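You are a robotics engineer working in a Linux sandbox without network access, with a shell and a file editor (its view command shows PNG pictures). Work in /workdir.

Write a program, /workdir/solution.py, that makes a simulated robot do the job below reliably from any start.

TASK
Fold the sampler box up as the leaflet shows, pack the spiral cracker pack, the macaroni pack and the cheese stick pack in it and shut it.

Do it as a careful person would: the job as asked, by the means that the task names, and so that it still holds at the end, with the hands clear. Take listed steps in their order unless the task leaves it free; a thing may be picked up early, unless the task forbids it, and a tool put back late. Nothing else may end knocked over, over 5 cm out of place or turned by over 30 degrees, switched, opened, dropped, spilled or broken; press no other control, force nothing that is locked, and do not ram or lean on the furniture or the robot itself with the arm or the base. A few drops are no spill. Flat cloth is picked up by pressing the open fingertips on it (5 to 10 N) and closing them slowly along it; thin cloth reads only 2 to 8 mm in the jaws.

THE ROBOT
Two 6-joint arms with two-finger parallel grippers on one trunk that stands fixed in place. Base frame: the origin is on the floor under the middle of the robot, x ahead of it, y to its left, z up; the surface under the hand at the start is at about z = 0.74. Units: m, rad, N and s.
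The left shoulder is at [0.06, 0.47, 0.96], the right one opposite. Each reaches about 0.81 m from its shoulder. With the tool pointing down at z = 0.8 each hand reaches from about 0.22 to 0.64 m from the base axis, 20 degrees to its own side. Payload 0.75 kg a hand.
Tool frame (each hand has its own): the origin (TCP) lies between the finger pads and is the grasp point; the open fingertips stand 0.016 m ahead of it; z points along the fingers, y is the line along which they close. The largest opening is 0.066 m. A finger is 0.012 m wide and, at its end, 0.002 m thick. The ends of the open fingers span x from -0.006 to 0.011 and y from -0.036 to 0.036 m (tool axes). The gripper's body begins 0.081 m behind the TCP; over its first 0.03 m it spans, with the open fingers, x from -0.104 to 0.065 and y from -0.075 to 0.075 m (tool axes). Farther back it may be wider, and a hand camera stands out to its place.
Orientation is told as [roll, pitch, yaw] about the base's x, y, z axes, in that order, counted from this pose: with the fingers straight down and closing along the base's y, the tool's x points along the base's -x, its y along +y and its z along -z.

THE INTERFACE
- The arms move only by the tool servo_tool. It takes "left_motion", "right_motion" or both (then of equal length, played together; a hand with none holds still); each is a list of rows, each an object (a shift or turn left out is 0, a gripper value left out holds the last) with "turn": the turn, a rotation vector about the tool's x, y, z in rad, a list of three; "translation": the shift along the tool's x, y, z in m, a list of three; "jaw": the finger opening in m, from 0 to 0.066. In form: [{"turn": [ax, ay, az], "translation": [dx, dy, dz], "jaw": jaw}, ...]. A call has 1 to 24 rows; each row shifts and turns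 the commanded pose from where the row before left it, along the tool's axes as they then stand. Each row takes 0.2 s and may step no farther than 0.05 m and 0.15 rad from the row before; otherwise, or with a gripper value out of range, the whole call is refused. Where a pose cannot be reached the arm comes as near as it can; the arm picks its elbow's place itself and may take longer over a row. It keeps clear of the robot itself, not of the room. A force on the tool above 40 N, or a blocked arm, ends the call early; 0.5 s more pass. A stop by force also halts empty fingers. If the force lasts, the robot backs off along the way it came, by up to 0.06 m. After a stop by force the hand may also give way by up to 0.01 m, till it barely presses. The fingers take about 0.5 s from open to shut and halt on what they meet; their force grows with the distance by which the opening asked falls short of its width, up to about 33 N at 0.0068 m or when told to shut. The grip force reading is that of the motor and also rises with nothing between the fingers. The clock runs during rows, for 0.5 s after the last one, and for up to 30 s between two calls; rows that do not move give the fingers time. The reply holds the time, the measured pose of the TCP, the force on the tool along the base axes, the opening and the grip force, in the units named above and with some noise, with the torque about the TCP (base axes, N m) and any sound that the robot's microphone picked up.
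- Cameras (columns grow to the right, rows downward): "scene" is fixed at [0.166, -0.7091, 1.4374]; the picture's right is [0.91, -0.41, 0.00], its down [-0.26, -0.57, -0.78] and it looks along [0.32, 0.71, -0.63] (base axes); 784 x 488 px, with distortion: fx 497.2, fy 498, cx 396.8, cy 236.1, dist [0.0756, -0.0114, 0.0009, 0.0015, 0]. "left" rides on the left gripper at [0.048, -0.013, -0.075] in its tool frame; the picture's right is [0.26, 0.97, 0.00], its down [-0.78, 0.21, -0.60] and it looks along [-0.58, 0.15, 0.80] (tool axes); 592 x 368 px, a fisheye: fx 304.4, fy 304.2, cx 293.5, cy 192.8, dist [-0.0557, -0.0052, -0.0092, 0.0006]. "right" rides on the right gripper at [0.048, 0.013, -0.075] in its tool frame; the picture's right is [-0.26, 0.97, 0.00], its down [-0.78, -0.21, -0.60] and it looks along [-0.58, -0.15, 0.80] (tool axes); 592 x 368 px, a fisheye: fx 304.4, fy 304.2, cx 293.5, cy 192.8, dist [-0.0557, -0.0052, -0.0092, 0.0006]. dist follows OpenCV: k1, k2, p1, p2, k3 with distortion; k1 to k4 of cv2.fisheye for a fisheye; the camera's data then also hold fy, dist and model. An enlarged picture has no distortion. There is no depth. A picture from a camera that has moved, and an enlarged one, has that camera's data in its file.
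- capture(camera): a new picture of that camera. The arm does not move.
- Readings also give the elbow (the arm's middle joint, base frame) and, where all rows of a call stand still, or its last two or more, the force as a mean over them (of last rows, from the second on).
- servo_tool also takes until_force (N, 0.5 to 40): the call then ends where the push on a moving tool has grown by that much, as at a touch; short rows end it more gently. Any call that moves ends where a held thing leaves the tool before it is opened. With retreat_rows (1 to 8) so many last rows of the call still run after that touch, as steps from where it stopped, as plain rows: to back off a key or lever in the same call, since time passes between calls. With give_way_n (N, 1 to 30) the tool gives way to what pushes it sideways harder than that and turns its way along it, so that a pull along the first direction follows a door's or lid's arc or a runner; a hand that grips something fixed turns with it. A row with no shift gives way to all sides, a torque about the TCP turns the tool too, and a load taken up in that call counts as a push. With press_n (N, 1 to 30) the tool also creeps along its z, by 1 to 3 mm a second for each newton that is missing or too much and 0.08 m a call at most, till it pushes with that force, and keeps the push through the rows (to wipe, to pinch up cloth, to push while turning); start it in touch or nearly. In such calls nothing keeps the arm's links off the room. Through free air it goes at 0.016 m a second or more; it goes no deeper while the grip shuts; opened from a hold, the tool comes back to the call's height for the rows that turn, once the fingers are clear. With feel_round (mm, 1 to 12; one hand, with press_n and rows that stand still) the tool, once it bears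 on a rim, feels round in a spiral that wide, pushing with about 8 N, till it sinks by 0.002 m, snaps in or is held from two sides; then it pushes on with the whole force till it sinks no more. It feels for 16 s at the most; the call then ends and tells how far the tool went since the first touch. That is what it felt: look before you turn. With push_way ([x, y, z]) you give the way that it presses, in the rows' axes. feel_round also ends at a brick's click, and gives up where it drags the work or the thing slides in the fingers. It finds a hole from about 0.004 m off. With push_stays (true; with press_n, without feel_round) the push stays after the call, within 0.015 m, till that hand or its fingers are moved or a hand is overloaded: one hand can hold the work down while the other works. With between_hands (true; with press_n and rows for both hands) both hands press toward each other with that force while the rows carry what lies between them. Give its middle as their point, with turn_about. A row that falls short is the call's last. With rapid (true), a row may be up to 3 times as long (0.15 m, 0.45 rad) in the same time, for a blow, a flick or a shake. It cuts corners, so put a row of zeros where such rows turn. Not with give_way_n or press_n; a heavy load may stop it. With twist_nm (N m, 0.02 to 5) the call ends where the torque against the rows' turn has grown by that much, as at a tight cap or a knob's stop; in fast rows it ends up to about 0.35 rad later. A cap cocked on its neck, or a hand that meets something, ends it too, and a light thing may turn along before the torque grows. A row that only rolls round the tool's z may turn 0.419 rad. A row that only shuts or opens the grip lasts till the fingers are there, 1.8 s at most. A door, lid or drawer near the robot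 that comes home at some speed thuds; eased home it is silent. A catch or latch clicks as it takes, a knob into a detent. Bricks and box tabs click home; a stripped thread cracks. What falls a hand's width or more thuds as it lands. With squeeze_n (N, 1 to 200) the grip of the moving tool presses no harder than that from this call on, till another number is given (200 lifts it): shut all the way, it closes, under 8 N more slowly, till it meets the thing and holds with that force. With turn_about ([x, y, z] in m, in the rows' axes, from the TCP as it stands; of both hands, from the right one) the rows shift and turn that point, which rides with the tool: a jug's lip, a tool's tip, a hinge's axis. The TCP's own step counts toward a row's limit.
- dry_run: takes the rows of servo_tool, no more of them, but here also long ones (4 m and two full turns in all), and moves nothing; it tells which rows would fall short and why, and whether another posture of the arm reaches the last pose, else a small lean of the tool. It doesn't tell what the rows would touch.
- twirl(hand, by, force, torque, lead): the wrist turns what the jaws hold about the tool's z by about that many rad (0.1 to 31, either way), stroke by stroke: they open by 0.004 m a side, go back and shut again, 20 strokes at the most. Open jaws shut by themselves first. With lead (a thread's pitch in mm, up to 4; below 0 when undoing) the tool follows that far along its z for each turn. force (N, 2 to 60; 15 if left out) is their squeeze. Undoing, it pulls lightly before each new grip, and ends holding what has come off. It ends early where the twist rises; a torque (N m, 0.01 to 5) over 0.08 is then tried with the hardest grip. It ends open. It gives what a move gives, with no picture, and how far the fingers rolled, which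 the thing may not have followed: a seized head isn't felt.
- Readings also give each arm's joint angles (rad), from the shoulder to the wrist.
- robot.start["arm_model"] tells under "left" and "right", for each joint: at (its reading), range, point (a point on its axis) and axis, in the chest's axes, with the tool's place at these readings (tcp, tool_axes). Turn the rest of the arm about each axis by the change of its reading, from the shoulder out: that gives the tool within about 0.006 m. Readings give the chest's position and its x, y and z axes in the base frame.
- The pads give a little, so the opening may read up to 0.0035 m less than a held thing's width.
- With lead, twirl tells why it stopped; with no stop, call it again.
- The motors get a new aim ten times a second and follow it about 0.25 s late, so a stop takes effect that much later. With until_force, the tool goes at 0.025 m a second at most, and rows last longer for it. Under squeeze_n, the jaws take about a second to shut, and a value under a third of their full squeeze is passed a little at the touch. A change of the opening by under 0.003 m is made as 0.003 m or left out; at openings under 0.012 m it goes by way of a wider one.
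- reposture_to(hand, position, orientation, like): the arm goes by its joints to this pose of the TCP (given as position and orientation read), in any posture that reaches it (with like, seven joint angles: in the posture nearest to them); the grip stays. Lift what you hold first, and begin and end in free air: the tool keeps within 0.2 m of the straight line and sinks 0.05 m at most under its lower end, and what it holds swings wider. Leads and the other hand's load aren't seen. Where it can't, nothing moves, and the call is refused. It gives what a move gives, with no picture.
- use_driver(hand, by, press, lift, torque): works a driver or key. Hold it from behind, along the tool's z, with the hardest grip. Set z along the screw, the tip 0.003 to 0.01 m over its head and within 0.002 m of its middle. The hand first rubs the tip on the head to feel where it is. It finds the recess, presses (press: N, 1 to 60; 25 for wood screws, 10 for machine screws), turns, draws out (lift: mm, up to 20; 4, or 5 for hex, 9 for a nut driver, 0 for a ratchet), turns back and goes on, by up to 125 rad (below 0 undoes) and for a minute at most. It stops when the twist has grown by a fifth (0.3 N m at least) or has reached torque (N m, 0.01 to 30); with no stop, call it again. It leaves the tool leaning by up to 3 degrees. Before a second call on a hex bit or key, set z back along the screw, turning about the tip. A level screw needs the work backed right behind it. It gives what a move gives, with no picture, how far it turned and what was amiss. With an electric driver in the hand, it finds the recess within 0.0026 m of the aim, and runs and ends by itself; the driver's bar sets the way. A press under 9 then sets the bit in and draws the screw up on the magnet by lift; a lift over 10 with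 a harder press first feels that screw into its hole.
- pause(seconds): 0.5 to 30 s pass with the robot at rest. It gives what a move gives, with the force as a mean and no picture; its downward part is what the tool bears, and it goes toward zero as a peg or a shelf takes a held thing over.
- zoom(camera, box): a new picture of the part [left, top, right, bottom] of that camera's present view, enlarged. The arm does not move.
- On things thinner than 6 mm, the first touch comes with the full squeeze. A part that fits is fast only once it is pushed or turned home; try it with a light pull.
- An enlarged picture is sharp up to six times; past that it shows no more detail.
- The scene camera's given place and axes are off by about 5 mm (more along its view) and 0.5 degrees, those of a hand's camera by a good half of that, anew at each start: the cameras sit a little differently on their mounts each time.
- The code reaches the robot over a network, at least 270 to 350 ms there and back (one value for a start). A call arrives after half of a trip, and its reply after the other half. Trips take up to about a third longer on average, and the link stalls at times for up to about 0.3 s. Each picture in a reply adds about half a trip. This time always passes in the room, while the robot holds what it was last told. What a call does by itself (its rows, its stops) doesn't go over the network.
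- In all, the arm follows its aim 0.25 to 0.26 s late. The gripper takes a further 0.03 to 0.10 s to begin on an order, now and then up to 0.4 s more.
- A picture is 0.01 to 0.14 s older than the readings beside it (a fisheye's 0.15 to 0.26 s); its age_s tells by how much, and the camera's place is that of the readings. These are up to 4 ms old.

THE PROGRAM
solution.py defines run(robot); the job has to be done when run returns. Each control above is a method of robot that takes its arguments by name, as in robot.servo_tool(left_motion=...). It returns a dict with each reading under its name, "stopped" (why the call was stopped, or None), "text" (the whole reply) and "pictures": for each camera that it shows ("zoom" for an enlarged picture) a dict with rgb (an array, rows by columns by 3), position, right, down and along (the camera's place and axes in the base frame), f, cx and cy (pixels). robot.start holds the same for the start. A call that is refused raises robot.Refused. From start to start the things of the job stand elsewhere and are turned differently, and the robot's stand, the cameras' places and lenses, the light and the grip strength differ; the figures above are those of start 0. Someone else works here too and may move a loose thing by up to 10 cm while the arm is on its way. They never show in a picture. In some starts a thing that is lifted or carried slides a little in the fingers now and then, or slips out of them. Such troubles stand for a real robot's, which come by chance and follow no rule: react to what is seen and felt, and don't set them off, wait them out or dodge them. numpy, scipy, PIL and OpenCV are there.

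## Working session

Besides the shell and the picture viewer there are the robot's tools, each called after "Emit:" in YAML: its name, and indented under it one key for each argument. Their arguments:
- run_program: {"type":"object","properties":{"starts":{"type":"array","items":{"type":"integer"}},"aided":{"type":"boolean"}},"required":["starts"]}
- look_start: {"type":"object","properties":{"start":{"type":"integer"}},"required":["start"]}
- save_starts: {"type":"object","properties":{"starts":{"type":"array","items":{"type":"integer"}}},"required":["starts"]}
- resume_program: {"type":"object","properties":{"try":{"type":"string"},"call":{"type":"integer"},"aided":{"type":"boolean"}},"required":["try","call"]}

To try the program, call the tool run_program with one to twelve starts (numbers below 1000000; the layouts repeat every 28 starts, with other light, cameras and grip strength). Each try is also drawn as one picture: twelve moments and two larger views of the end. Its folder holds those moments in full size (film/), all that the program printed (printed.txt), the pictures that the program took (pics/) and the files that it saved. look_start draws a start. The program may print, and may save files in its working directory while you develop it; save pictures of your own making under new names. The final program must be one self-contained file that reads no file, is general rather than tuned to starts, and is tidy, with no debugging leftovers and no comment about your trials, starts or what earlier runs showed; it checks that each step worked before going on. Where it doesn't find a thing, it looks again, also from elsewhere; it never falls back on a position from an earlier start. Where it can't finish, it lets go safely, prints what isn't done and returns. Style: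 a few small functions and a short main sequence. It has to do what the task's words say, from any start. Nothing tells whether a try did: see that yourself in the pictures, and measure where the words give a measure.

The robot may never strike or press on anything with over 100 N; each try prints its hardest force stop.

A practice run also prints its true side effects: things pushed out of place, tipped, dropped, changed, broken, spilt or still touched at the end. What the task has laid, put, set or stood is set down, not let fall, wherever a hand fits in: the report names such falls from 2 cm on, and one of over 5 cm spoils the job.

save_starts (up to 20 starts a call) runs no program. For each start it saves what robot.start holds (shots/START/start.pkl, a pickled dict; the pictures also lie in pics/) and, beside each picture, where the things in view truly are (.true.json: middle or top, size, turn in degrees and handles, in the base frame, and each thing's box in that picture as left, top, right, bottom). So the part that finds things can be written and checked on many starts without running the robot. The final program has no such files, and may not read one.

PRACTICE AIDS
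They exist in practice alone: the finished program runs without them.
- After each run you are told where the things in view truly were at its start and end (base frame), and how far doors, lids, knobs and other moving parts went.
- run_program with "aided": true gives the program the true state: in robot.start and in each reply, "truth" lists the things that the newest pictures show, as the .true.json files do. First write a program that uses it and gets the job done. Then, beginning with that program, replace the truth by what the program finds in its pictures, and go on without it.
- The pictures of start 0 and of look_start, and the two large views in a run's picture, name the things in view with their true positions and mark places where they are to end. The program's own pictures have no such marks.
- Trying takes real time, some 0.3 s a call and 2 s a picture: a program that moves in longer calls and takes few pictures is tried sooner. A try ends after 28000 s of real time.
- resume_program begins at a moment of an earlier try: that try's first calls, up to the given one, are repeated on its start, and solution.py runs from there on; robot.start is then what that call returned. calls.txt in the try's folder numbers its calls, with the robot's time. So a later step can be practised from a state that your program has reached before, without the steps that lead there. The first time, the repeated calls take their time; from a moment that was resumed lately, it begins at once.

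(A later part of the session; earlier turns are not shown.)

```bash
cd /workdir && cat src/1_model.py src/2_robot.py
```

```text
"""Fold the sampler box up as its leaflet shows, pack the three snack packs in it and shut it.

Poses are 4x4 matrices in metres; a hand's pose is that of its fingertips.  Points on the box and jaw openings
are in millimetres and crease angles in degrees.  In the box's frame u runs across it, away from the robot,
v toward its front wall and z up.

Card springs back to about 0.6 of the angle it was held at, so every wall is bent well past upright.  The lid has
no catch: its flap is left springy and holds it shut from inside the front wall.
"""
from contextlib import suppress

import cv2
import numpy as np
from numpy import radians
from numpy.linalg import inv, norm
from scipy.spatial.distance import cdist
from scipy.spatial.transform import Rotation

TABLE = 0.74
TIP = 0.016
U, V, Z = np.eye(3)
DOWN = np.diag([-1.0, 1.0, -1.0])


class Trouble(Exception):
    """A step did not come out as it should."""


def require(condition, trouble):
    if not condition:
        raise Trouble(trouble)


# ---------------------------------------------------------------------------------------------- geometry

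def vec(*values):
    return np.array(values, float)


def unit(v):
    return v / norm(v)


def polar(degrees):
    return vec(np.cos(radians(degrees)), np.sin(radians(degrees)))


def rotation(turn):
    return cv2.Rodrigues(np.asarray(turn, float))[0]


def spin(degrees):
    return rotation(Z * radians(degrees))


def lean(u=0, v=0):
    """The fingers' direction when the wrist leans by these angles toward +u and +v."""
    return unit(vec(-np.tan(radians(u)), -np.tan(radians(v)), -1))


def axes(z, y):
    y = unit(y - z * (y @ z))
    return np.column_stack([np.cross(y, z), y, z])


def rigid(position, R=np.eye(3)):
    T = np.eye(4)
    T[:3, :3], T[:3, 3] = R, position
    return T


def about(point, turn):
    R = rotation(turn)
    return rigid(point - R @ point, R)


def apply(T, points):
    return np.asarray(points) @ T[:3, :3].T + T[:3, 3]


def gap(T, S):
    """The shift and turn that lead from pose S to pose T."""
    return np.r_[T[:3, 3] - S[:3, 3], Rotation.from_matrix(T[:3, :3] @ S[:3, :3].T).as_rotvec()]


def nudge(T, step):
    return rigid(T[:3, 3] + step[:3], rotation(step[3:]) @ T[:3, :3])


def moved(T, z, along=vec(0, 0, 0)):
    """Pose T raised by z and shifted by along, in millimetres."""
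    return rigid(T[:3, 3] + (along + z * Z) / 1000, T[:3, :3])


def lying(place, height=0.0):
    """The pose of a thing that lies on the table at place = (x, y, yaw in radians)."""
    return rigid(vec(place[0], place[1], TABLE + height), rotation(Z * place[2]))


def grid(*ranges):
    return np.stack(np.meshgrid(*ranges, indexing='ij'), -1).astype(float)


# ---------------------------------------------------------------------------------------------- the things

def mirrored(outline):
    return [(-u, v) for u, v in outline[::-1]]


def symmetric(half):
    return half + mirrored(half)


SIDE = [(86.5, -78.4), (138, -78.4), (138, 78.4), (86.5, 78.4)]
FRONT_EAR = [(89.5, 78.4), (136.1, 78.4), (136.1, 117.3), (126, 138), (89.5, 138)]
BACK_EAR = [(89.5, -137), (126, -137), (136.1, -117), (136.1, -78.4), (89.5, -78.4)]
WING = [(82.6, -279.3), (125.3, -262.8), (125.3, -186.3), (119, -173.3), (112, -161.2), (103, -149.8),
        (91, -140.6), (82.6, -139.5)]
INNER = [(83.3, 139.5), (80.4, 188.4), (64, 188.4), (63, 191.4), (31, 191.4), (30, 188.4)]
PANELS = {  # parent, a point on the crease, the crease's axis, counter-clockwise outline on the flat blank
    'base': (None, (0, 0), (1, 0), symmetric([(86.5, -81.5), (86.5, 81.5)])),
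    'far side': ('base', (86.5, 0), (0, -1), SIDE),
    'near side': ('base', (-86.5, 0), (0, 1), mirrored(SIDE)),
    'far front ear': ('far side', (0, 78.4), (1, 0), FRONT_EAR),
    'near front ear': ('near side', (0, 78.4), (1, 0), mirrored(FRONT_EAR)),
    'far back ear': ('far side', (0, -78.4), (-1, 0), BACK_EAR),
    'near back ear': ('near side', (0, -78.4), (-1, 0), mirrored(BACK_EAR)),
    'front wall': ('base', (0, 81.5), (1, 0), symmetric([(86.5, 81.5), (86.5, 132.5)])),
    'wall top': ('front wall', (0, 132.5), (1, 0), symmetric([(83.3, 132.5), (83.3, 139.5)])),
    'inner wall': ('wall top', (0, 139.5), (1, 0), symmetric(INNER)),
    'back wall': ('base', (0, -81.5), (-1, 0), symmetric([(86.5, -132.5), (86.5, -81.5)])),
    'lid': ('back wall', (0, -132.5), (-1, 0), symmetric([(82.6, -286), (82.6, -132.5)])),
    'far wing': ('lid', (82, 0), (0, -1), WING),
    'near wing': ('lid', (-82, 0), (0, 1), mirrored(WING)),
    'flap': ('lid', (0, -285.6), (-1, 0), symmetric([(65.5, -328.5), (77.4, -286)])),
}
CREASES = list(PANELS)[1:]
OUTWARD = {'far': 1, 'near': -1}
WORK_Y = 0.034  # where both hands reach every crease
PACK_V = -9
LABELS = {  # each label's chroma less the table's, how far it may be off, and how bright it may be
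    'spiral cracker pack': ((0.5, -0.12), 0.16, 0.6),
    'macaroni pack': ((1.15, -0.05), 0.42, 0.8),
    'cheese stick pack': ((0.3, -1.25), 0.5, 2.5),
}
PACK_POINTS = grid(np.linspace(-19, 19, 3), np.linspace(-52, 52, 7), [0, 28]).reshape(-1, 3) / 1000


def chain(name):
    """A panel and the panels that it hangs on."""
    return [name] + chain(PANELS[name][0]) if name else []


def folded(name, angles):
    """The transform that takes a panel's points from the flat blank to the folded box."""
    parent, point, axis, _ = PANELS[name]
    if parent is None:
        return np.eye(4)
    return folded(parent, angles) @ about(vec(*point, 1.5), vec(*axis, 0) * radians(angles.get(name, 0)))


def panel_point(name, angles, *point):
    return apply(folded(name, angles), vec(*point))


def rim(outline, spacing=5):
    """Points all round an outline with their outward normals, and which of them lie clear of its corners."""
    points, normals, clear = [], [], []
    for a, b in zip(np.array(outline), np.roll(outline, -1, 0)):
        length, (tu, tv) = norm(b - a), unit(b - a)
        for d in np.linspace(0, length, int(length / spacing) + 1, endpoint=False):
            points.append((a[0] + tu * d, a[1] + tv * d, 0))
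            normals.append((tv, -tu, 0))
            clear.append(3 < d < length - 3)
    return np.array(points), np.array(normals), np.array(clear)


RIMS = {name: rim(panel[3]) for name, panel in PANELS.items()}


def panel_pose(place, angles, name):
    """The transform from a panel's points on the flat blank (mm) to the room (m)."""
    return lying(place) @ np.diag([0.001, 0.001, 0.001, 1]) @ folded(name, angles)


def box_points(place, angles):
    """Points spread over all panels."""
    spread = []
    for name, (points, _, _) in RIMS.items():
        middle = points.mean(0)
        rings = [middle + (points[::every] - middle) * size for size, every in ((1, 2), (0.7, 4), (0.35, 8))]
        spread.append(apply(panel_pose(place, angles, name), np.vstack(rings) + 3 * Z))
    return np.vstack(spread)


# ---------------------------------------------------------------------------------------------- the robot

STIFFNESS = vec(90, 165, 185, 60, 135, 28)
STICTION = vec(4.2, 10.8, 8.7, 4, 3, 5) / 1000
JOINTS = [0, 1, 3, 4, 5, 6]
HAND_BODY = [((-22, -75, -125), (22, 75, -91)), ((20, -30, -112), (66, 30, -80)),
             ((-108, -25, -160), (0, 25, -107)), ((-32, -30, -230), (32, 30, -125))]
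BLOCK_POINTS = grid([0, 0.5, 1], np.linspace(0, 1, 5), [0, 1]).reshape(-1, 3)


class Arm:
    """One arm: its kinematics, corrected by calibration, and its moves."""

    def __init__(self, rig, name, start):
        model, chest = start['arm_model'][name], np.array(start['chest position'])
        self.rig, self.name, self.side = rig, name, 1 if name == 'left' else -1
        self.zero = np.array(model['at'])[JOINTS]
        self.limits = (np.array(model['range'])[JOINTS] + (0.05, -0.05)).T
        self.limits[0, 2] = 0.3  # the elbow stays bent
        self.points = np.array(model['point'])[JOINTS] + chest
        self.axes = np.array([unit(np.array(model['axis'][j])) for j in JOINTS])
        self.tool = rigid(model['tcp'] + chest, Rotation.from_matrix(np.transpose(model['tool_axes'])).as_matrix())
        self.errors = np.zeros(18)  # joint offsets, the pose of the arm's foot, the pose of its camera
        self.holds = self.load = None  # where it pins the box; points of the pack that it carries
        self.read(start)
        self.restart(self.q, np.zeros(3))

    @property
    def other(self):
        return self.rig.right if self.side > 0 else self.rig.left

    def read(self, reply):
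        value = lambda key: reply[f'{self.name}_{key}']
        self.q = np.array(value('joint angles'))[JOINTS]
        self.reading = rigid(value('position'), Rotation.from_euler('xyz', value('orientation')).as_matrix() @ DOWN)
        self.force = np.array(reply.get(f'{self.name}_mean force', value('ft_force')))
        self.width, self.grip = 1000 * value('gripper_width'), value('grasp_force')

    def restart(self, aim, push, strain=0):
        """Take the present readings, with that strain in the joints, as the state that the robot now commands."""
        self.sent, self.aim, self.push = self.q + strain, aim, push
        self.command = self.forward(self.sent)[0] @ inv(self.forward(self.q)[0]) @ self.reading
        self.bias, self.heading = np.zeros((2, 6))

    def strain(self, q, force):
        """How far beyond q the soft joints have to be aimed for the fingertips to push with that force."""
        T, joint_axes, joint_points = self.forward(q, self.errors)
        return np.cross(joint_axes, apply(T, TIP * Z) - joint_points) @ force / STIFFNESS

    def forward(self, q, errors=None):
        """The TCP's pose and the joints' axes and points: as read, or with errors as they truly are."""
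        R, t, joint_axes, joint_points = np.eye(3), np.zeros(3), [], []
        if errors is not None:
            q, R = q + errors[:6], rotation(errors[9:12])
            t = self.points[1] - R @ self.points[1] + errors[6:9]
        for axis, point, angle in zip(self.axes, self.points, q - self.zero):
            joint_axes.append(R @ axis)
            joint_points.append(R @ point + t)
            turn = rotation(axis * angle)
            t, R = t + R @ (point - turn @ point), R @ turn
        return rigid(t, R) @ self.tool, np.array(joint_axes), np.array(joint_points)

    def tip(self, q=None):
        return self.forward(self.q if q is None else q, self.errors)[0] @ rigid(TIP * Z)

    def inverse(self, T, q, weight=0.2):
        """Joint angles near q for the fingertip pose T, and the shift and turn by which they miss it."""
        weights = np.repeat([1, weight], 3)
        for _ in range(40):
            S, joint_axes, joint_points = self.forward(q, self.errors)
            tip = apply(S, TIP * Z)
            miss = np.r_[T[:3, 3] - tip, cv2.Rodrigues(T[:3, :3] @ S[:3, :3].T)[0].ravel()]
            J = (np.c_[np.cross(joint_axes, tip - joint_points), joint_axes] * weights).T
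            solve = lambda J: np.linalg.solve(J.T @ J + 2e-5 * np.eye(6), J.T @ (miss * weights))
            step = solve(J)
            step = solve(J * ~((q <= self.limits[0]) & (step < 0) | (q >= self.limits[1]) & (step > 0)))
            if np.abs(step).max() < 2e-4:
                break
            q = np.clip(q + step * min(1, 0.4 / np.abs(step).max()), *self.limits)
        return q, miss

    def posture(self, T):
        """Joint angles for T with the wrist unflipped, or None."""
        if norm(apply(T, -0.2 * Z) - self.points[1]) < 0.66:
            for roll in (0, -2, 2):
                q, miss = self.inverse(T, vec(0.7, 0.6, 1.4, 0, 0.9, roll))
                if norm(miss) < 0.003 and q[4] > 0:
                    return q
        return None

    def at_ease(self, T, room=0.012, jaw=66, things=None):
        """Joint angles for T if it lies well within reach and has that much room, or None."""
        q = self.posture(T)
        if q is None or not 0.45 < q[2] < 2.5 or q[4] < 0.3 or abs(q[3]) > 1.5 or abs(q[5]) > 2.8:
            return None
        return q if self.clearance(q, jaw, things) > room else None

    def blocks(self, jaw):
        """Low and high corners of blocks that enclose the hand, in the fingertips' frame."""
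        blocks = HAND_BODY + ([] if self.load is None else [(1000 * self.load.min(0), 1000 * self.load.max(0))])
        for depth in (10, 30, 50, 70, 90):
            x, y = min(5 + 0.27 * depth, 25), jaw / 2 + min(2 + 0.4 * depth, 26)
            blocks.append(((-x, -y, -depth), (x, y, min(0, 20 - depth))))
        return np.array(blocks) / 1000

    def body(self, q, jaw):
        """Points on the hand, points along the forearm, and a function for the hand's distance from points."""
        T, _, joints = self.forward(q, self.errors)
        T = T @ rigid(TIP * Z)
        low, high = self.blocks(jaw).transpose(1, 0, 2)

        def distance(points):
            local = apply(inv(T), points)[:, None]
            return norm(np.maximum(0, np.maximum(low - local, local - high)), axis=2).min()

        hand = apply(T, (low[:, None] + BLOCK_POINTS * (high - low)[:, None]).reshape(-1, 3))
        return hand, np.linspace(joints[2], joints[4], 8), distance

    def clearance(self, q, jaw=66, things=None):
        """The arm's distance from the room, the robot's stand, the other arm and, if given, the table and things."""
        hand, forearm, distance = self.body(q, jaw)
        other_hand, other_forearm, other_distance = self.other.body(self.other.q, self.other.width)
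        gaps = [self.rig.room(hand).min(), self.rig.room(forearm).min() - 0.04,
                np.maximum(hand[:, 0] - 0.185, hand[:, 2] - 0.84).min(),
                distance(other_hand) - 0.008, other_distance(hand) - 0.008,
                distance(other_forearm) - 0.043, other_distance(forearm) - 0.043,
                norm(forearm[:, None] - other_forearm, axis=2).min() - 0.078]
        if things is not None:
            gaps += [distance(things), hand[:, 2].min() - TABLE - 0.02]
        return min(gaps)

    def between(self, start, end):
        """Joint rows from start to end, each short enough for one row of servo_tool."""
        count = 1
        while True:
            rows = np.linspace(start, end, count + 1)
            poses = [self.forward(q)[0] for q in rows]
            steps = np.array([gap(a, b) for a, b in zip(poses, poses[1:])])
            excess = max(norm(steps[:, :3], axis=1).max() / 0.032, norm(steps[:, 3:], axis=1).max() / 0.115,
                         np.abs(end - start).max() / count / 0.2)
            if excess <= 1:
                return list(rows[1:])
            count = max(count + 1, int(count * excess))

    def plan(self, way, step=28):
        """Joint rows along straight lines through way points: a pose, (pose, jaw) or (pose, jaw, force).

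        The force is a vector, or a number for straight down.
        """
        q, S, push, rows = self.aim, self.tip(self.aim), self.push, []
        for point in way:
            T, jaw, force = (point, None, 0) if isinstance(point, np.ndarray) else (*point, 0)[:3]
            force, leg = -force * Z if np.isscalar(force) else force, gap(T, S)
            count = int(np.ceil(max(1, norm(leg[:3]) * 1000 / step, norm(leg[3:]) / 0.11, norm(force - push) / 10)))
            for share in np.arange(1, count + 1) / count:
                q, miss = self.inverse(nudge(S, leg * share), q, 0.04)
                require(norm(miss[3:]) < 0.15, f'a pose is out of the {self.name} arm\'s reach')
                rows.append((q + self.bias + self.strain(q, push + (force - push) * share), jaw))
            S, push = T, force
        self.aim, self.push = q, push
        return rows

    def row(self, q, jaw):
        """The servo_tool row to q, overshot by each joint's friction."""
        self.heading = np.clip(self.heading + (q - self.sent) / 0.002, -1, 1)
        T = self.forward(q + STICTION * self.heading)[0]
        step = gap(inv(self.command) @ T, np.eye(4))
        step /= max(1, norm(step[:3]) / 0.049, norm(step[3:]) / 0.148)
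        self.command, self.sent = self.command @ nudge(np.eye(4), step), q
        row = {'translation': step[:3].tolist(), 'turn': step[3:].tolist()}
        return row if jaw is None else {**row, 'jaw': float(jaw) / 1000}

    def go(self, way, step=28, **options):
        self.rig.play({self: self.plan(way, step)}, **options)

    def travel(self, T, jaw=None):
        """Move through free air to T, by that one of a few routes which keeps best clear of everything."""
        end, things, up, routes = self.posture(T), self.rig.things(), vec(0, -0.35, 0.2, 0, 0.15, 0), []
        require(end is not None, f'a pose is out of the {self.name} arm\'s reach')
        for via in ([], [(self.aim + end) / 2 + 0.6 * up], *([self.aim + k * up, end + k * up] for k in (0.6, 1.3, 2))):
            corners = [self.aim, *via, end]
            rows = sum((self.between(a, b) for a, b in zip(corners, corners[1:])), [])
            risk = sum(max(0, 0.02 - self.clearance(q, max(self.width, jaw or 0), things)) ** 2 for q in rows[:-1])
            routes.append((risk + 2e-6 * len(rows), rows))
            if risk < 1e-5:
                break
        rows = min(routes, key=lambda route: route[0])[1]
        self.aim, self.push = end, np.zeros(3)
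        self.rig.play({self: [(q + self.bias, jaw) for q in rows + rows[-1:]]})
        self.bias = self.bias + 0.3 * np.clip(self.aim - self.q, -0.04, 0.04)

    def settle(self, within=1.2):
        """Correct the command till the readings agree with the aim."""
        for _ in range(3):
            miss = gap(self.tip(self.aim), self.tip())
            if norm(miss[:3]) * 1000 < within and norm(miss[3:]) < 0.015:
                break
            change = 0.8 * np.clip(self.aim - self.q, -0.04, 0.04)
            self.bias = self.bias + change
            self.rig.play({self: [(self.sent + change, None)]})


class Rig:
    """The robot and what it knows of the table, the box and the packs."""

    def __init__(self, robot):
        self.robot, self.clicks = robot, 0
        self.left, self.right = self.arms = [Arm(self, name, robot.start) for name in ('left', 'right')]
        self.colours = {}  # the table's colour in each camera
        self.edge = self.ends = self.leaflet = None  # the table's near edge and ends; the leaflet's foot and ends
        self.place, self.angles, self.doubts = None, dict.fromkeys(CREASES, 0.0), dict.fromkeys(CREASES, 0.0)
        self.packs, self.packed = {}, set()

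    @property
    def box(self):
        return lying(self.place)

    def pose(self, point, z, y, jaw=0):
        """The hand pose in the box's frame that has the finger on the +y side at point."""
        R = axes(z, y)
        return self.box @ rigid((vec(*point) - R[:, 1] * jaw / 2) / 1000, R)

    def expect(self, angles, doubt=40):
        """Note the angles at which creases should now come to rest, and by how much they may be off.

        With a doubt of 1 they are measured anew only if the box cannot be made out, with 0 never.
        """
        self.angles.update(angles)
        self.doubts.update(dict.fromkeys(angles, doubt))

    def things(self):
        return np.vstack([box_points(self.place, self.angles)] + [apply(T, PACK_POINTS) for T in self.packs.values()])

    def room(self, points):
        """How far points lie from the leaflet and from the wall behind the table."""
        x, y, z = points.T
        foot, right, left = self.leaflet
        sheet = np.maximum(foot - 0.005 + 0.25 * np.minimum(z - TABLE, 0.35) - x, np.maximum(y - left, right - y))
        return np.minimum(sheet, self.edge + 0.435 - x)

    def take(self, reply):
        self.clicks += reply['text'].count('click')
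        for arm in self.arms:
            arm.read(reply)
        return reply

    def pause(self, seconds):
        self.take(self.robot.pause(seconds=seconds))

    def play(self, plans, **options):
        """Send each arm's joint rows, together."""
        rows = {}
        for arm, plan in plans.items():
            starts = [arm.sent] + [q for q, _ in plan]
            rows[arm] = [(p, jaw) for start, (q, jaw) in zip(starts, plan) for p in arm.between(start, q)]
        count = max(map(len, rows.values()))
        rows = {arm: plan + plan[-1:] * (count - len(plan)) for arm, plan in rows.items()}
        for first in range(0, count, 24):
            motion = {f'{arm.name}_motion': [arm.row(*r) for r in plan[first:first + 24]] for arm, plan in rows.items()}
            reply = self.take(self.robot.servo_tool(**motion, **options))
            stopped = reply['stopped']
            if stopped and 'left the tool' in stopped:
                done = first + int(stopped.split('row ')[1].split()[0]) - 1
                for arm in self.arms:
                    rows[arm] = [(q - arm.bias, jaw) for q, jaw in rows.get(arm, [])[done:] or [(arm.sent, None)]]
                    arm.restart(arm.aim, arm.push)
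                return self.play(rows, **options)
            let_up = any(arm.force[2] < 6 < -arm.push[2] for arm in self.arms if arm not in rows)
            if stopped or let_up or 'short' in reply['text']:
                for arm in self.arms if stopped or let_up else rows:
                    push = np.zeros(3) if stopped else -arm.force
                    arm.restart(arm.q, push, arm.strain(arm.q, push))
                raise Trouble(stopped or ('a hand has lost its hold' if let_up else 'an arm fell short of its pose'))
```

```bash
cd /workdir && cat src/3_vision.py
```

```text
# ---------------------------------------------------------------------------------------------- pictures

CARD = vec(0.27, -0.17)  # the card's chroma less the table's
WHITE = vec(0.1, 0.08)
ERROR_SPREAD = np.repeat([0.06, 0.004, 0.01, 0.003, 0.002, 0.005], [6, 3, 2, 1, 3, 3])


def chroma(rgb):
    """Log red and blue over green, which shading leaves unchanged."""
    rgb = rgb.astype(np.float32) + 1
    return np.log(rgb[..., [0, 2]] / rgb[..., 1:2])


def table_colour(rgb):
    """The table's chroma and brightness, from a picture that shows both table and card."""
    rgb = cv2.blur(rgb, (5, 5))
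    rgb = rgb[(rgb[..., 1] > 70) & (rgb.max(2) < 245)]
    tints = chroma(rgb)
    counts, reds, blues = np.histogram2d(*tints.T, bins=100, range=[[-0.4, 0.6], [-0.8, 0.2]])
    counts = cv2.GaussianBlur(counts, (0, 0), 1.5)
    pairs = counts[:-27, 17:] * np.sqrt(counts[27:, :-17])
    i, j = np.unravel_index(pairs.argmax(), pairs.shape)
    distance = norm(tints - vec(reds[i], blues[j + 17]) - 0.005, axis=1)
    return np.median(np.c_[tints, rgb[:, 1]][distance < max(0.04, distance.min() + 0.01)], 0)


def sample(image, pixels):
    flat = pixels.reshape(-1, 2).astype(np.float32)
    rows = np.resize(flat, (len(flat) // 1000 + 1, 1000, 2))
    return cv2.remap(image, rows, None, cv2.INTER_LINEAR).ravel()[:len(flat)].reshape(pixels.shape[:-1])


def shrunk(mask, pixels):
    """A mask shrunk or, for a negative number, grown by that many pixels."""
    return (cv2.erode if pixels > 0 else cv2.dilate)(mask, np.ones((2 * abs(pixels) + 1,) * 2, np.uint8))


class View:
    """A new picture from an arm's camera or, with no arm, from the scene camera."""

    def __init__(self, rig, arm=None):
        name = arm.name if arm else 'scene'
        self.lens = rig.robot.capture(camera=name)['pictures'][name]
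        self.arm, self.rgb = arm, self.lens['rgb']
        self.given = rigid(self.lens['position'], np.transpose([self.lens[k] for k in ('right', 'down', 'along')]))
        if arm:
            self.q, self.mount = arm.q, inv(arm.reading) @ self.given
        self.pose = self.camera(arm.errors if arm else np.zeros(6))
        self.blank_out(rig)
        self.paint(rig.colours[name] if name in rig.colours else table_colour(self.rgb))

    def blank_out(self, rig):
        """Mask what could pass for card or for table: a pack in the hand, the table's rim, the leaflet's drawings."""
        keep, self.trust = np.ones_like(self.rgb), np.ones(self.rgb.shape[:2], np.float32)
        if self.arm and self.arm.load is not None:
            outline = cv2.convexHull(np.int32(self.project(apply(self.arm.tip(), self.arm.load))))
            keep = shrunk(cv2.fillConvexPoly(keep, outline, (0, 0, 0)), 8)
        if rig.colours:
            cv2.fillPoly(keep, [self.strip(rig.edge - 0.007, rig.edge + 0.006, rig.ends)], (0, 0, 0))
            self.trust = cv2.fillPoly(0.15 * self.trust, [self.strip(rig.edge - 0.1, rig.leaflet[0], rig.ends)], 1)
        self.rgb = self.rgb * keep

    def strip(self, near, far, ends):
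        """The outline in the picture of the table's plane between two values of x."""
        corners = vec((near, ends[0], TABLE), (near, ends[1], TABLE), (far, ends[1], TABLE), (far, ends[0], TABLE))
        outline = np.linspace(corners, np.roll(corners, -1, 0), 130, axis=1).reshape(-1, 3)
        return np.int32(np.round(self.project(outline)))

    def camera(self, errors):
        if self.arm is None:
            return nudge(self.given, errors)
        return self.arm.forward(self.q, errors)[0] @ nudge(self.mount, errors[12:])

    def paint(self, colour):
        """Work out where the picture shows card, table and other lit things."""
        smooth, green = cv2.blur(self.rgb, (3, 3)), self.rgb[..., 1].astype(np.float32)
        tint, share = chroma(smooth) - colour[:2], CARD / (CARD @ CARD)
        along, across = tint @ share, np.abs(tint @ unit(vec(-CARD[1], CARD[0])))
        self.colour, self.tint, self.bright = colour, tint, smooth[..., 1] / colour[2]
        self.card = ((np.abs(along - 1.15) < 0.5) & (across < 0.1) & (self.bright > 0.25)).astype(np.float32)
        self.table = ((np.abs(along) < 0.3) & (across < 0.08) & (self.bright > 0.35)).astype(np.float32)
        self.white = (norm(tint - WHITE, axis=2) < 0.15) & (self.bright > 0.8)
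        count, parts = cv2.connectedComponents(np.uint8(shrunk(np.maximum(self.table, self.white), 1)))
        open_table = np.bincount(parts[shrunk(self.table, 4) > 0], minlength=count) > 200
        self.backdrop = shrunk(np.float32(open_table[parts]), -1)  # the table and the leaflet, but no label or logo
        self.votes = self.card * self.trust - self.backdrop
        self.green = cv2.GaussianBlur(green, (0, 0), 0.7)
        self.brown = cv2.GaussianBlur(((chroma(self.rgb) - colour[:2]) @ share * green).astype(np.float32), (0, 0), 0.7)

    def project(self, points, pose=None):
        pose, k = self.pose if pose is None else pose, self.lens['dist']
        x, y, z = np.moveaxis(apply(inv(pose), points), -1, 0)
        r = np.hypot(x, y) + 1e-12
        if self.lens['model'] == 'fisheye':
            angle = np.minimum(np.arctan2(r, z), 1.4)
            scale = angle * np.polyval([k[3], k[2], k[1], k[0], 1], angle ** 2) / r
            x, y = x * scale, y * scale
        else:
            x, y = x / np.maximum(z, r / 2), y / np.maximum(z, r / 2)
            r2 = x * x + y * y
            scale = np.polyval([k[4], k[1], k[0], 1], r2)
            x, y = (x * scale + 2 * k[2] * x * y + k[3] * (r2 + 2 * x * x),
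                    y * scale + 2 * k[3] * x * y + k[2] * (r2 + 2 * y * y))
        return np.stack([self.lens['f'] * x + self.lens['cx'], self.lens['fy'] * y + self.lens['cy']], -1)

    def millimetre(self, points):
        """How many pixels a millimetre takes up at each of these points."""
        return self.lens['f'] * 0.001 / norm(points - self.pose[:3, 3], axis=1, keepdims=True)

    def at(self, image, points):
        return sample(image, self.project(points))

    def shadow(self, place, angles, names):
        """Where the picture would show these panels."""
        mask = np.zeros(self.green.shape, np.uint8)
        for name in names:
            for face in (0, 3):
                pixels = self.project(apply(panel_pose(place, angles, name), RIMS[name][0] + face * Z))
                cv2.fillPoly(mask, [np.round(pixels * 16).astype(np.int32)], 1, shift=4)
        return mask.astype(np.float32)

    def contour(self, place, angles, names):
        """Those points of these panels' rims that have no card behind them, with their tangents and panels."""
        behind, points, tangents, owners = self.shadow(place, angles, PANELS), [], [], []
        for name in names:
            T, (flat, normals, clear) = panel_pose(place, angles, name), RIMS[name]
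            eye = apply(inv(T), self.pose[:3, 3])
            cut_shows = ((eye - flat) * normals).sum(1, keepdims=True) > 0
            P = apply(T, flat + Z * (1.5 + np.sign(eye[2] - 1.5) * (1.5 - 2 * cut_shows)))
            N = normals @ T[:3, :3].T * 1000
            along = np.cross(T[:3, 2] * 1000, N)
            pixels, outward, _ = self.edge_frames(P, along, N)
            free = sum(sample(behind, pixels + outward * (2 + self.millimetre(P) * d)) for d in (1.2, 3, 6)) == 0
            keep = clear & free & ((pixels > 12) & (pixels + 12 < self.green.shape[::-1])).all(1)
            points += list(P[keep])
            tangents += list(np.c_[along, N][keep])
            owners += [name] * keep.sum()
        return np.reshape(points, (-1, 3)), np.reshape(tangents, (-1, 6)), np.array(owners)

    def edge_frames(self, points, tangents, normals):
        """Edge points in the picture, with unit vectors across (outward) and along the edge."""
        pixels = self.project(points)
        along = self.project(points + tangents * 1e-3) - pixels
        along /= norm(along, axis=1)[:, None] + 1e-9
        across = along[:, ::-1] * (1, -1)
        outward = self.project(points + normals * 1e-3) - pixels
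        return pixels, across * np.sign((across * outward).sum(1))[:, None], along

    def edges(self, points, directions, reach):
        """Where card ends near each point: the pixels, their outward normals, and which were found."""
        pixels, outward, along = self.edge_frames(points, directions[:, :3], directions[:, 3:])
        offsets = np.arange(-reach - 8, reach + 8.1, 0.5)
        lines = pixels[:, None] + outward[:, None] * offsets[:, None]
        brown = sum(sample(self.brown, lines + along[:, None] * k) for k in (-1, 0, 1)) / 3
        green = sample(self.green, lines)
        share, i = brown / np.maximum(green, 30), np.arange(16, len(offsets) - 16)
        card = (np.abs(share[:, i - 6] - 1.05) < 0.4) & (np.abs(share[:, i - 12] - 1.05) < 0.4) & (green[:, i - 8] > 35)
        table = (share[:, i + 12] < 0.45) & (np.maximum(green[:, i + 12], green[:, i + 16]) > 0.62 * green[:, i - 8])
        drop = brown[:, i - 2] - brown[:, i + 2]
        score = drop * (card & table) * (1 - 0.3 * np.abs(offsets[i]) / reach)
        n, best = np.arange(len(points)), np.clip(score.argmax(1), 1, len(i) - 2)
        before, peak, after = (drop[n, best + k] for k in (-1, 0, 1))
        offset = offsets[i][best] + 0.5 * np.clip((before - after) / (2 * (before - 2 * peak + after) - 1e-6), -1, 1)
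        return pixels + outward * offset[:, None], outward, score[n, best] > 0.2 * green[n, i[best] - 8] + 1


def jacobian(function, x, step=1e-5):
    value = function(x)
    return value, np.column_stack([(function(x + e * step) - value) / step for e in np.eye(len(x))])


def robust_fit(misses, x, prior, reach, noise):
    """Least squares with outliers: the parameters, the data's information on them, and the misses that are left."""
    for turn in range(5):
        miss, J = jacobian(misses, x)
        scale = max(0.4, reach * 0.7 ** turn)
        weight = 1 / (max(scale, noise) * (1 + (miss / scale) ** 2)) ** 2
        information = J.T @ (J * weight[:, None])
        x = x - np.linalg.solve(information + np.diag(prior ** -2), J.T @ (weight * miss) + x / prior ** 2)
    return x, information, misses(x)


def best_stretch(scores, length):
    """Where the stretch of that length begins whose scores have the greatest sum."""
    return np.convolve(scores, np.ones(length), 'valid').argmax()


def measure_table(rig, views):
    """Find the table's near edge and its ends, and the foot of the leaflet that stands on it."""
    xs, ys = np.arange(0.1, 0.95, 0.002), np.arange(-0.8, 0.8, 0.004)
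    cells = grid(xs, ys, [TABLE])[:, :, 0]
    table = sum(view.at(view.table, cells) for view in views)
    near = best_stretch(np.minimum(table.sum(1), 40), 220)
    end = best_stretch(np.minimum(table[near:near + 220], 2).sum(0), 325)
    bare = np.minimum(table[near + 150:near + 200, end + 40:end + 285], 1)
    right = best_stretch(-bare[30:].sum(0), 104)
    foot = np.convolve(bare[:, right:right + 104].sum(1), np.repeat([-1, 1], 6), 'valid').argmax() + 4
    rig.edge, rig.ends = xs[near], ys[[end, end + 324]]
    rig.leaflet = xs[near + 150 + foot], *ys[end + 40 + right + np.array([0, 104])]


def rough_place(views, place, angles, reach, turns):
    """The place, within reach of a given one and at one of these turns, at which the box best covers the card."""
    size, eye, best = 0.004, views[0].pose[:3, 3], []
    steps = np.arange(-int(reach / size) - 95, int(reach / size) + 96) * size
    cells = grid(place[0] + steps, place[1] + steps, [TABLE + 0.003])[:, :, 0]
    votes = sum(view.at(view.votes, cells) for view in views)
    for yaw in place[2] + radians(turns):
        shape = np.zeros((191, 191), np.float32)
        for name in PANELS:
            rays = apply(panel_pose((*place[:2], yaw), angles, name), RIMS[name][0]) - eye
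            outline = (eye + rays * (TABLE - eye[2]) / np.minimum(rays[:, 2:], -0.03))[:, :2] - place[:2]
            cv2.fillPoly(shape, [np.round((outline[:, ::-1] / size + 95) * 16).astype(np.int32)], 1, shift=4)
        match = cv2.matchTemplate(votes, 2 * shape - shrunk(shape, -8), cv2.TM_CCORR)
        best.append((match.max(), *cells[95:-95, 95:-95].reshape(-1, 3)[match.argmax(), :2], yaw))
    return vec(*max(best)[1:])


def fit_camera(rig, view, reaches, spread=(0.02, 0.1)):
    """The camera's pose in the flat blank's frame, as its outline gives it, and that pose's weight; or None."""
    for reach in reaches:
        points, directions, _ = view.contour(rig.place, rig.angles, PANELS)
        if len(points) < 25:
            return None
        pixels, outward, found = view.edges(points, directions, reach)
        if found.sum() < 25:
            return None
        misses = lambda x: ((view.project(points, nudge(view.pose, x)) - pixels) * outward).sum(1)[found]
        step, information, left = robust_fit(misses, np.zeros(6), np.repeat(spread, 3), reach / 5, 0.4)
        view.pose = nudge(view.pose, step)
    if (np.abs(left) < 0.8).sum() < max(25, 0.6 * len(left)):
        return None
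    R = np.kron(np.eye(2), rig.box[:3, :3])
    scatter = inv(information / 3 + np.diag(np.repeat(spread, 3) ** -2) / 100) + np.diag(np.repeat([4e-8, 1e-6], 3))
    return inv(rig.box) @ view.pose, R.T @ inv(scatter) @ R


def adjust(rig, fits):
    """Find the arms' errors and the blank's place that best explain the fitted camera poses; return the misfits."""
    slots = {rig.left: np.arange(18), rig.right: np.arange(18, 36), None: np.arange(36, 42)}
    prior = np.diag(np.r_[ERROR_SPREAD, ERROR_SPREAD, [0.007] * 6, [1e3] * 3] ** -2)
    x, misfits = np.r_[rig.left.errors, rig.right.errors, np.zeros(6), rig.place], {}
    for turn in range(6):
        H, gradient = prior.copy(), prior @ x
        for view, (pose, weight) in fits.items():
            used = np.r_[slots[view.arm], 42:45]
            miss, J = jacobian(lambda y: gap(inv(lying(y[-3:])) @ view.camera(y[:-3]), pose), x[used], 1e-6)
            misfits[view] = miss @ weight @ miss
            weight = weight / (1 + misfits[view] / (20 * 10 ** max(0, 3 - turn)))
            H[np.ix_(used, used)] += J.T @ weight @ J
            gradient[used] += J.T @ weight @ miss
        x = x - np.linalg.solve(H, gradient)
    rig.left.errors, rig.right.errors, rig.place = x[:18], x[18:36], x[42:]
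    for view in fits:
        view.pose = view.camera(x[slots[view.arm]])
    return misfits


def search_angles(views, place, angles, doubts):
    """The crease angles, within their doubts, at which the box best covers the card that the views show."""
    found = dict(angles)
    for name in [name for name in CREASES if doubts[name] > 5] * 2:
        moving = [panel for panel in PANELS if name in chain(panel)]
        still = set(PANELS).difference(moving)
        votes = [view.votes * (1 - view.shadow(place, found, still)) for view in views]

        def score(option):
            shadows = [view.shadow(place, option, moving) for view in views]
            return sum(map(np.vdot, votes, shadows)) - 10 * abs(option[name] - angles[name])

        tried = range(-48 if 'ear' in name else 0, 115, 3)
        options = [{**found, name: angle} for angle in tried if abs(angle - angles[name]) < 3 * doubts[name]]
        if name == 'back wall' and doubts['lid'] > 5:
            options += [{**option, 'lid': angle, 'flap': 56} for option in options for angle in (0, 20, 45)]
        found = max(options, key=score)
    return found


def point_motions(place, angles, points, owners):
    """How points on the panels move with the box's x, y and yaw and with each crease's angle."""
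    motions = [np.tile(U, (len(points), 1)), np.tile(V, (len(points), 1)), np.cross(Z, points - lying(place)[:3, 3])]
    for name in CREASES:
        (_, point, axis, _), T = PANELS[name], panel_pose(place, angles, name)
        turned = np.cross(T[:3, :3] @ vec(*axis, 0) * 1000, points - apply(T, vec(*point, 1.5))) * radians(1)
        motions.append(turned * np.array([name in chain(owner) for owner in owners])[:, None])
    return np.stack(motions, -1)


def fit_outline(views, place, angles, names, prior):
    """Fit the place and the creases to the rims of these panels.

    Returns both, the doubts that remain on them, and the number of rim points that lie on edges.
    """
    x = np.zeros(len(prior))
    for reach in (12, 6, 3, 3):
        edges, start = [], x
        for view in views:
            points, directions, owners = view.contour(place, angles, names)
            if len(points):
                size = view.millimetre(points)
                pixels, outward, found = view.edges(points, directions, round(reach * np.median(size)) + 1)
                motions = point_motions(place, angles, points[found], owners[found])
                edges.append((view, points[found], motions, pixels[found], (outward / size)[found]))
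        if sum(len(edge[1]) for edge in edges) < 15:
            return place, angles, prior, 0

        def misses(x):
            return np.concatenate([((view.project(points + motions @ (x - start)) - pixels) * outward).sum(1)
                                   for view, points, motions, pixels, outward in edges])

        x, information, left = robust_fit(misses, start, prior, 0.7 * reach, 0.8)
        place = place + (x - start)[:3]
        angles = {name: angles[name] + turn for name, turn in zip(CREASES, (x - start)[3:])}
    doubts = np.sqrt(np.diag(inv(information + np.diag(prior ** -2))))
    return place, angles, doubts, (np.abs(left) < 1).sum()


def contradiction(views, place, angles):
    """The share of the box's visible outline that has card outside it or the backdrop inside it."""
    wrong = seen = 0
    for view in views:
        shadow = view.shadow(place, angles, PANELS)
        inside, outside = shrunk(shadow, 4) - shrunk(shadow, 9), shrunk(shadow, -9) - shrunk(shadow, -4)
        wrong += np.vdot(inside, view.backdrop) + np.vdot(outside, shrunk(view.card * view.trust, 3))
        seen += np.vdot(inside + outside, view.backdrop + view.card) / 2
    return wrong / max(seen, 1)


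def fit_from(rig, views, place, spread):
    """Fit the box from a first guess at its place: a score, the place, the angles, and the doubts on both."""
    prior = np.r_[spread, spread, 6 * spread, np.clip([rig.doubts[name] for name in CREASES], 1, 6)]
    sure = [name for name in PANELS if all(rig.doubts.get(crease, 0) <= 5 for crease in chain(name))]
    place = fit_outline(views, place, rig.angles, sure, prior)[0]
    angles = search_angles(views, place, rig.angles, rig.doubts)
    place, angles, doubts, matches = fit_outline(views, place, angles, PANELS, prior)
    wrong = contradiction(views, place, angles)
    return matches * (0.12 - wrong) if matches >= 20 else 0, place, angles, doubts


def fit_box(rig, views, guesses, spread):
    """Update the box's place and creases.  Returns the doubt that remains on the place, or None if they don't fit."""
    fits = [fit_from(rig, views, guess, spread) for guess in guesses]
    score, place, angles, doubts = max(fits, key=lambda fit: fit[0])
    if score <= 0:
        return None
    rig.place = place
    for name, doubt in zip(CREASES, doubts[3:]):
        if rig.doubts[name] > 1:
            rig.angles[name], rig.doubts[name] = angles[name], max(doubt, 1.5)
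    return max(doubts[:3] * (1, 1, 0.15))


def label_templates(size):
    """Templates, in cells of that many millimetres, for a label's band, its white patch and its surroundings."""
    u, v = np.meshgrid(np.arange(-18, 19, size), np.arange(-51, 52, size), indexing='ij')
    band, patch = np.abs(v) < 24, (np.abs(u) < 16.5) & (np.abs(v - 12.5) < 8.5)
    near = np.abs(v) < 33
    share = lambda mask: mask.astype(np.float32) / mask.sum()
    return share(band & ~patch) - share(patch | near & ~band) / 2, share(patch) - share(near & ~patch) / 2, share(~band)


def fit_pack(rig, view, name):
    """The pose of a pack, by the label on its top, or None if the view does not show it."""
    colour, slack, brightest = LABELS[name]
    band = (norm(view.tint - colour, axis=2) < slack) & (0.12 < view.bright) & (view.bright < brightest)
    masks = np.float32([band, view.white > view.table * (view.bright < 1.15), (norm(view.tint, axis=2) > 0.8) & ~band])
    eye = view.pose[:3, 3]
    place = (*eye[:2], 0)
    for size, reach, turns in ((3, 300, np.arange(0, 360, 10)), (1, 60, np.arange(-9, 10, 1.5))):
        cells, best = grid(*[np.arange(-reach, reach + 1, size) / 1000] * 2, [0])[:, :, 0], []
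        for yaw in place[2] + radians(turns):
            points = apply(lying((*place[:2], yaw), 0.028), cells)
            pixels = view.project(points)
            coloured, white, foreign = (cv2.filter2D(sample(mask, pixels), -1, template, borderType=0).clip(0)
                                        for mask, template in zip(masks, label_templates(size)))
            steep = norm(points - eye, axis=2) < 1.6 * (eye[2] - TABLE - 0.028)
            on_table = (np.abs(points[..., :2] - (rig.edge + 0.22, np.mean(rig.ends))) < (0.2, 0.605)).all(-1)
            score = (np.sqrt(coloured * white) - 3 * foreign) * (steep & on_table)
            best.append((score.max(), *points.reshape(-1, 3)[score.argmax(), :2], yaw))
        score, *place = max(best)
    return lying(place) if score > 0.53 else None
```

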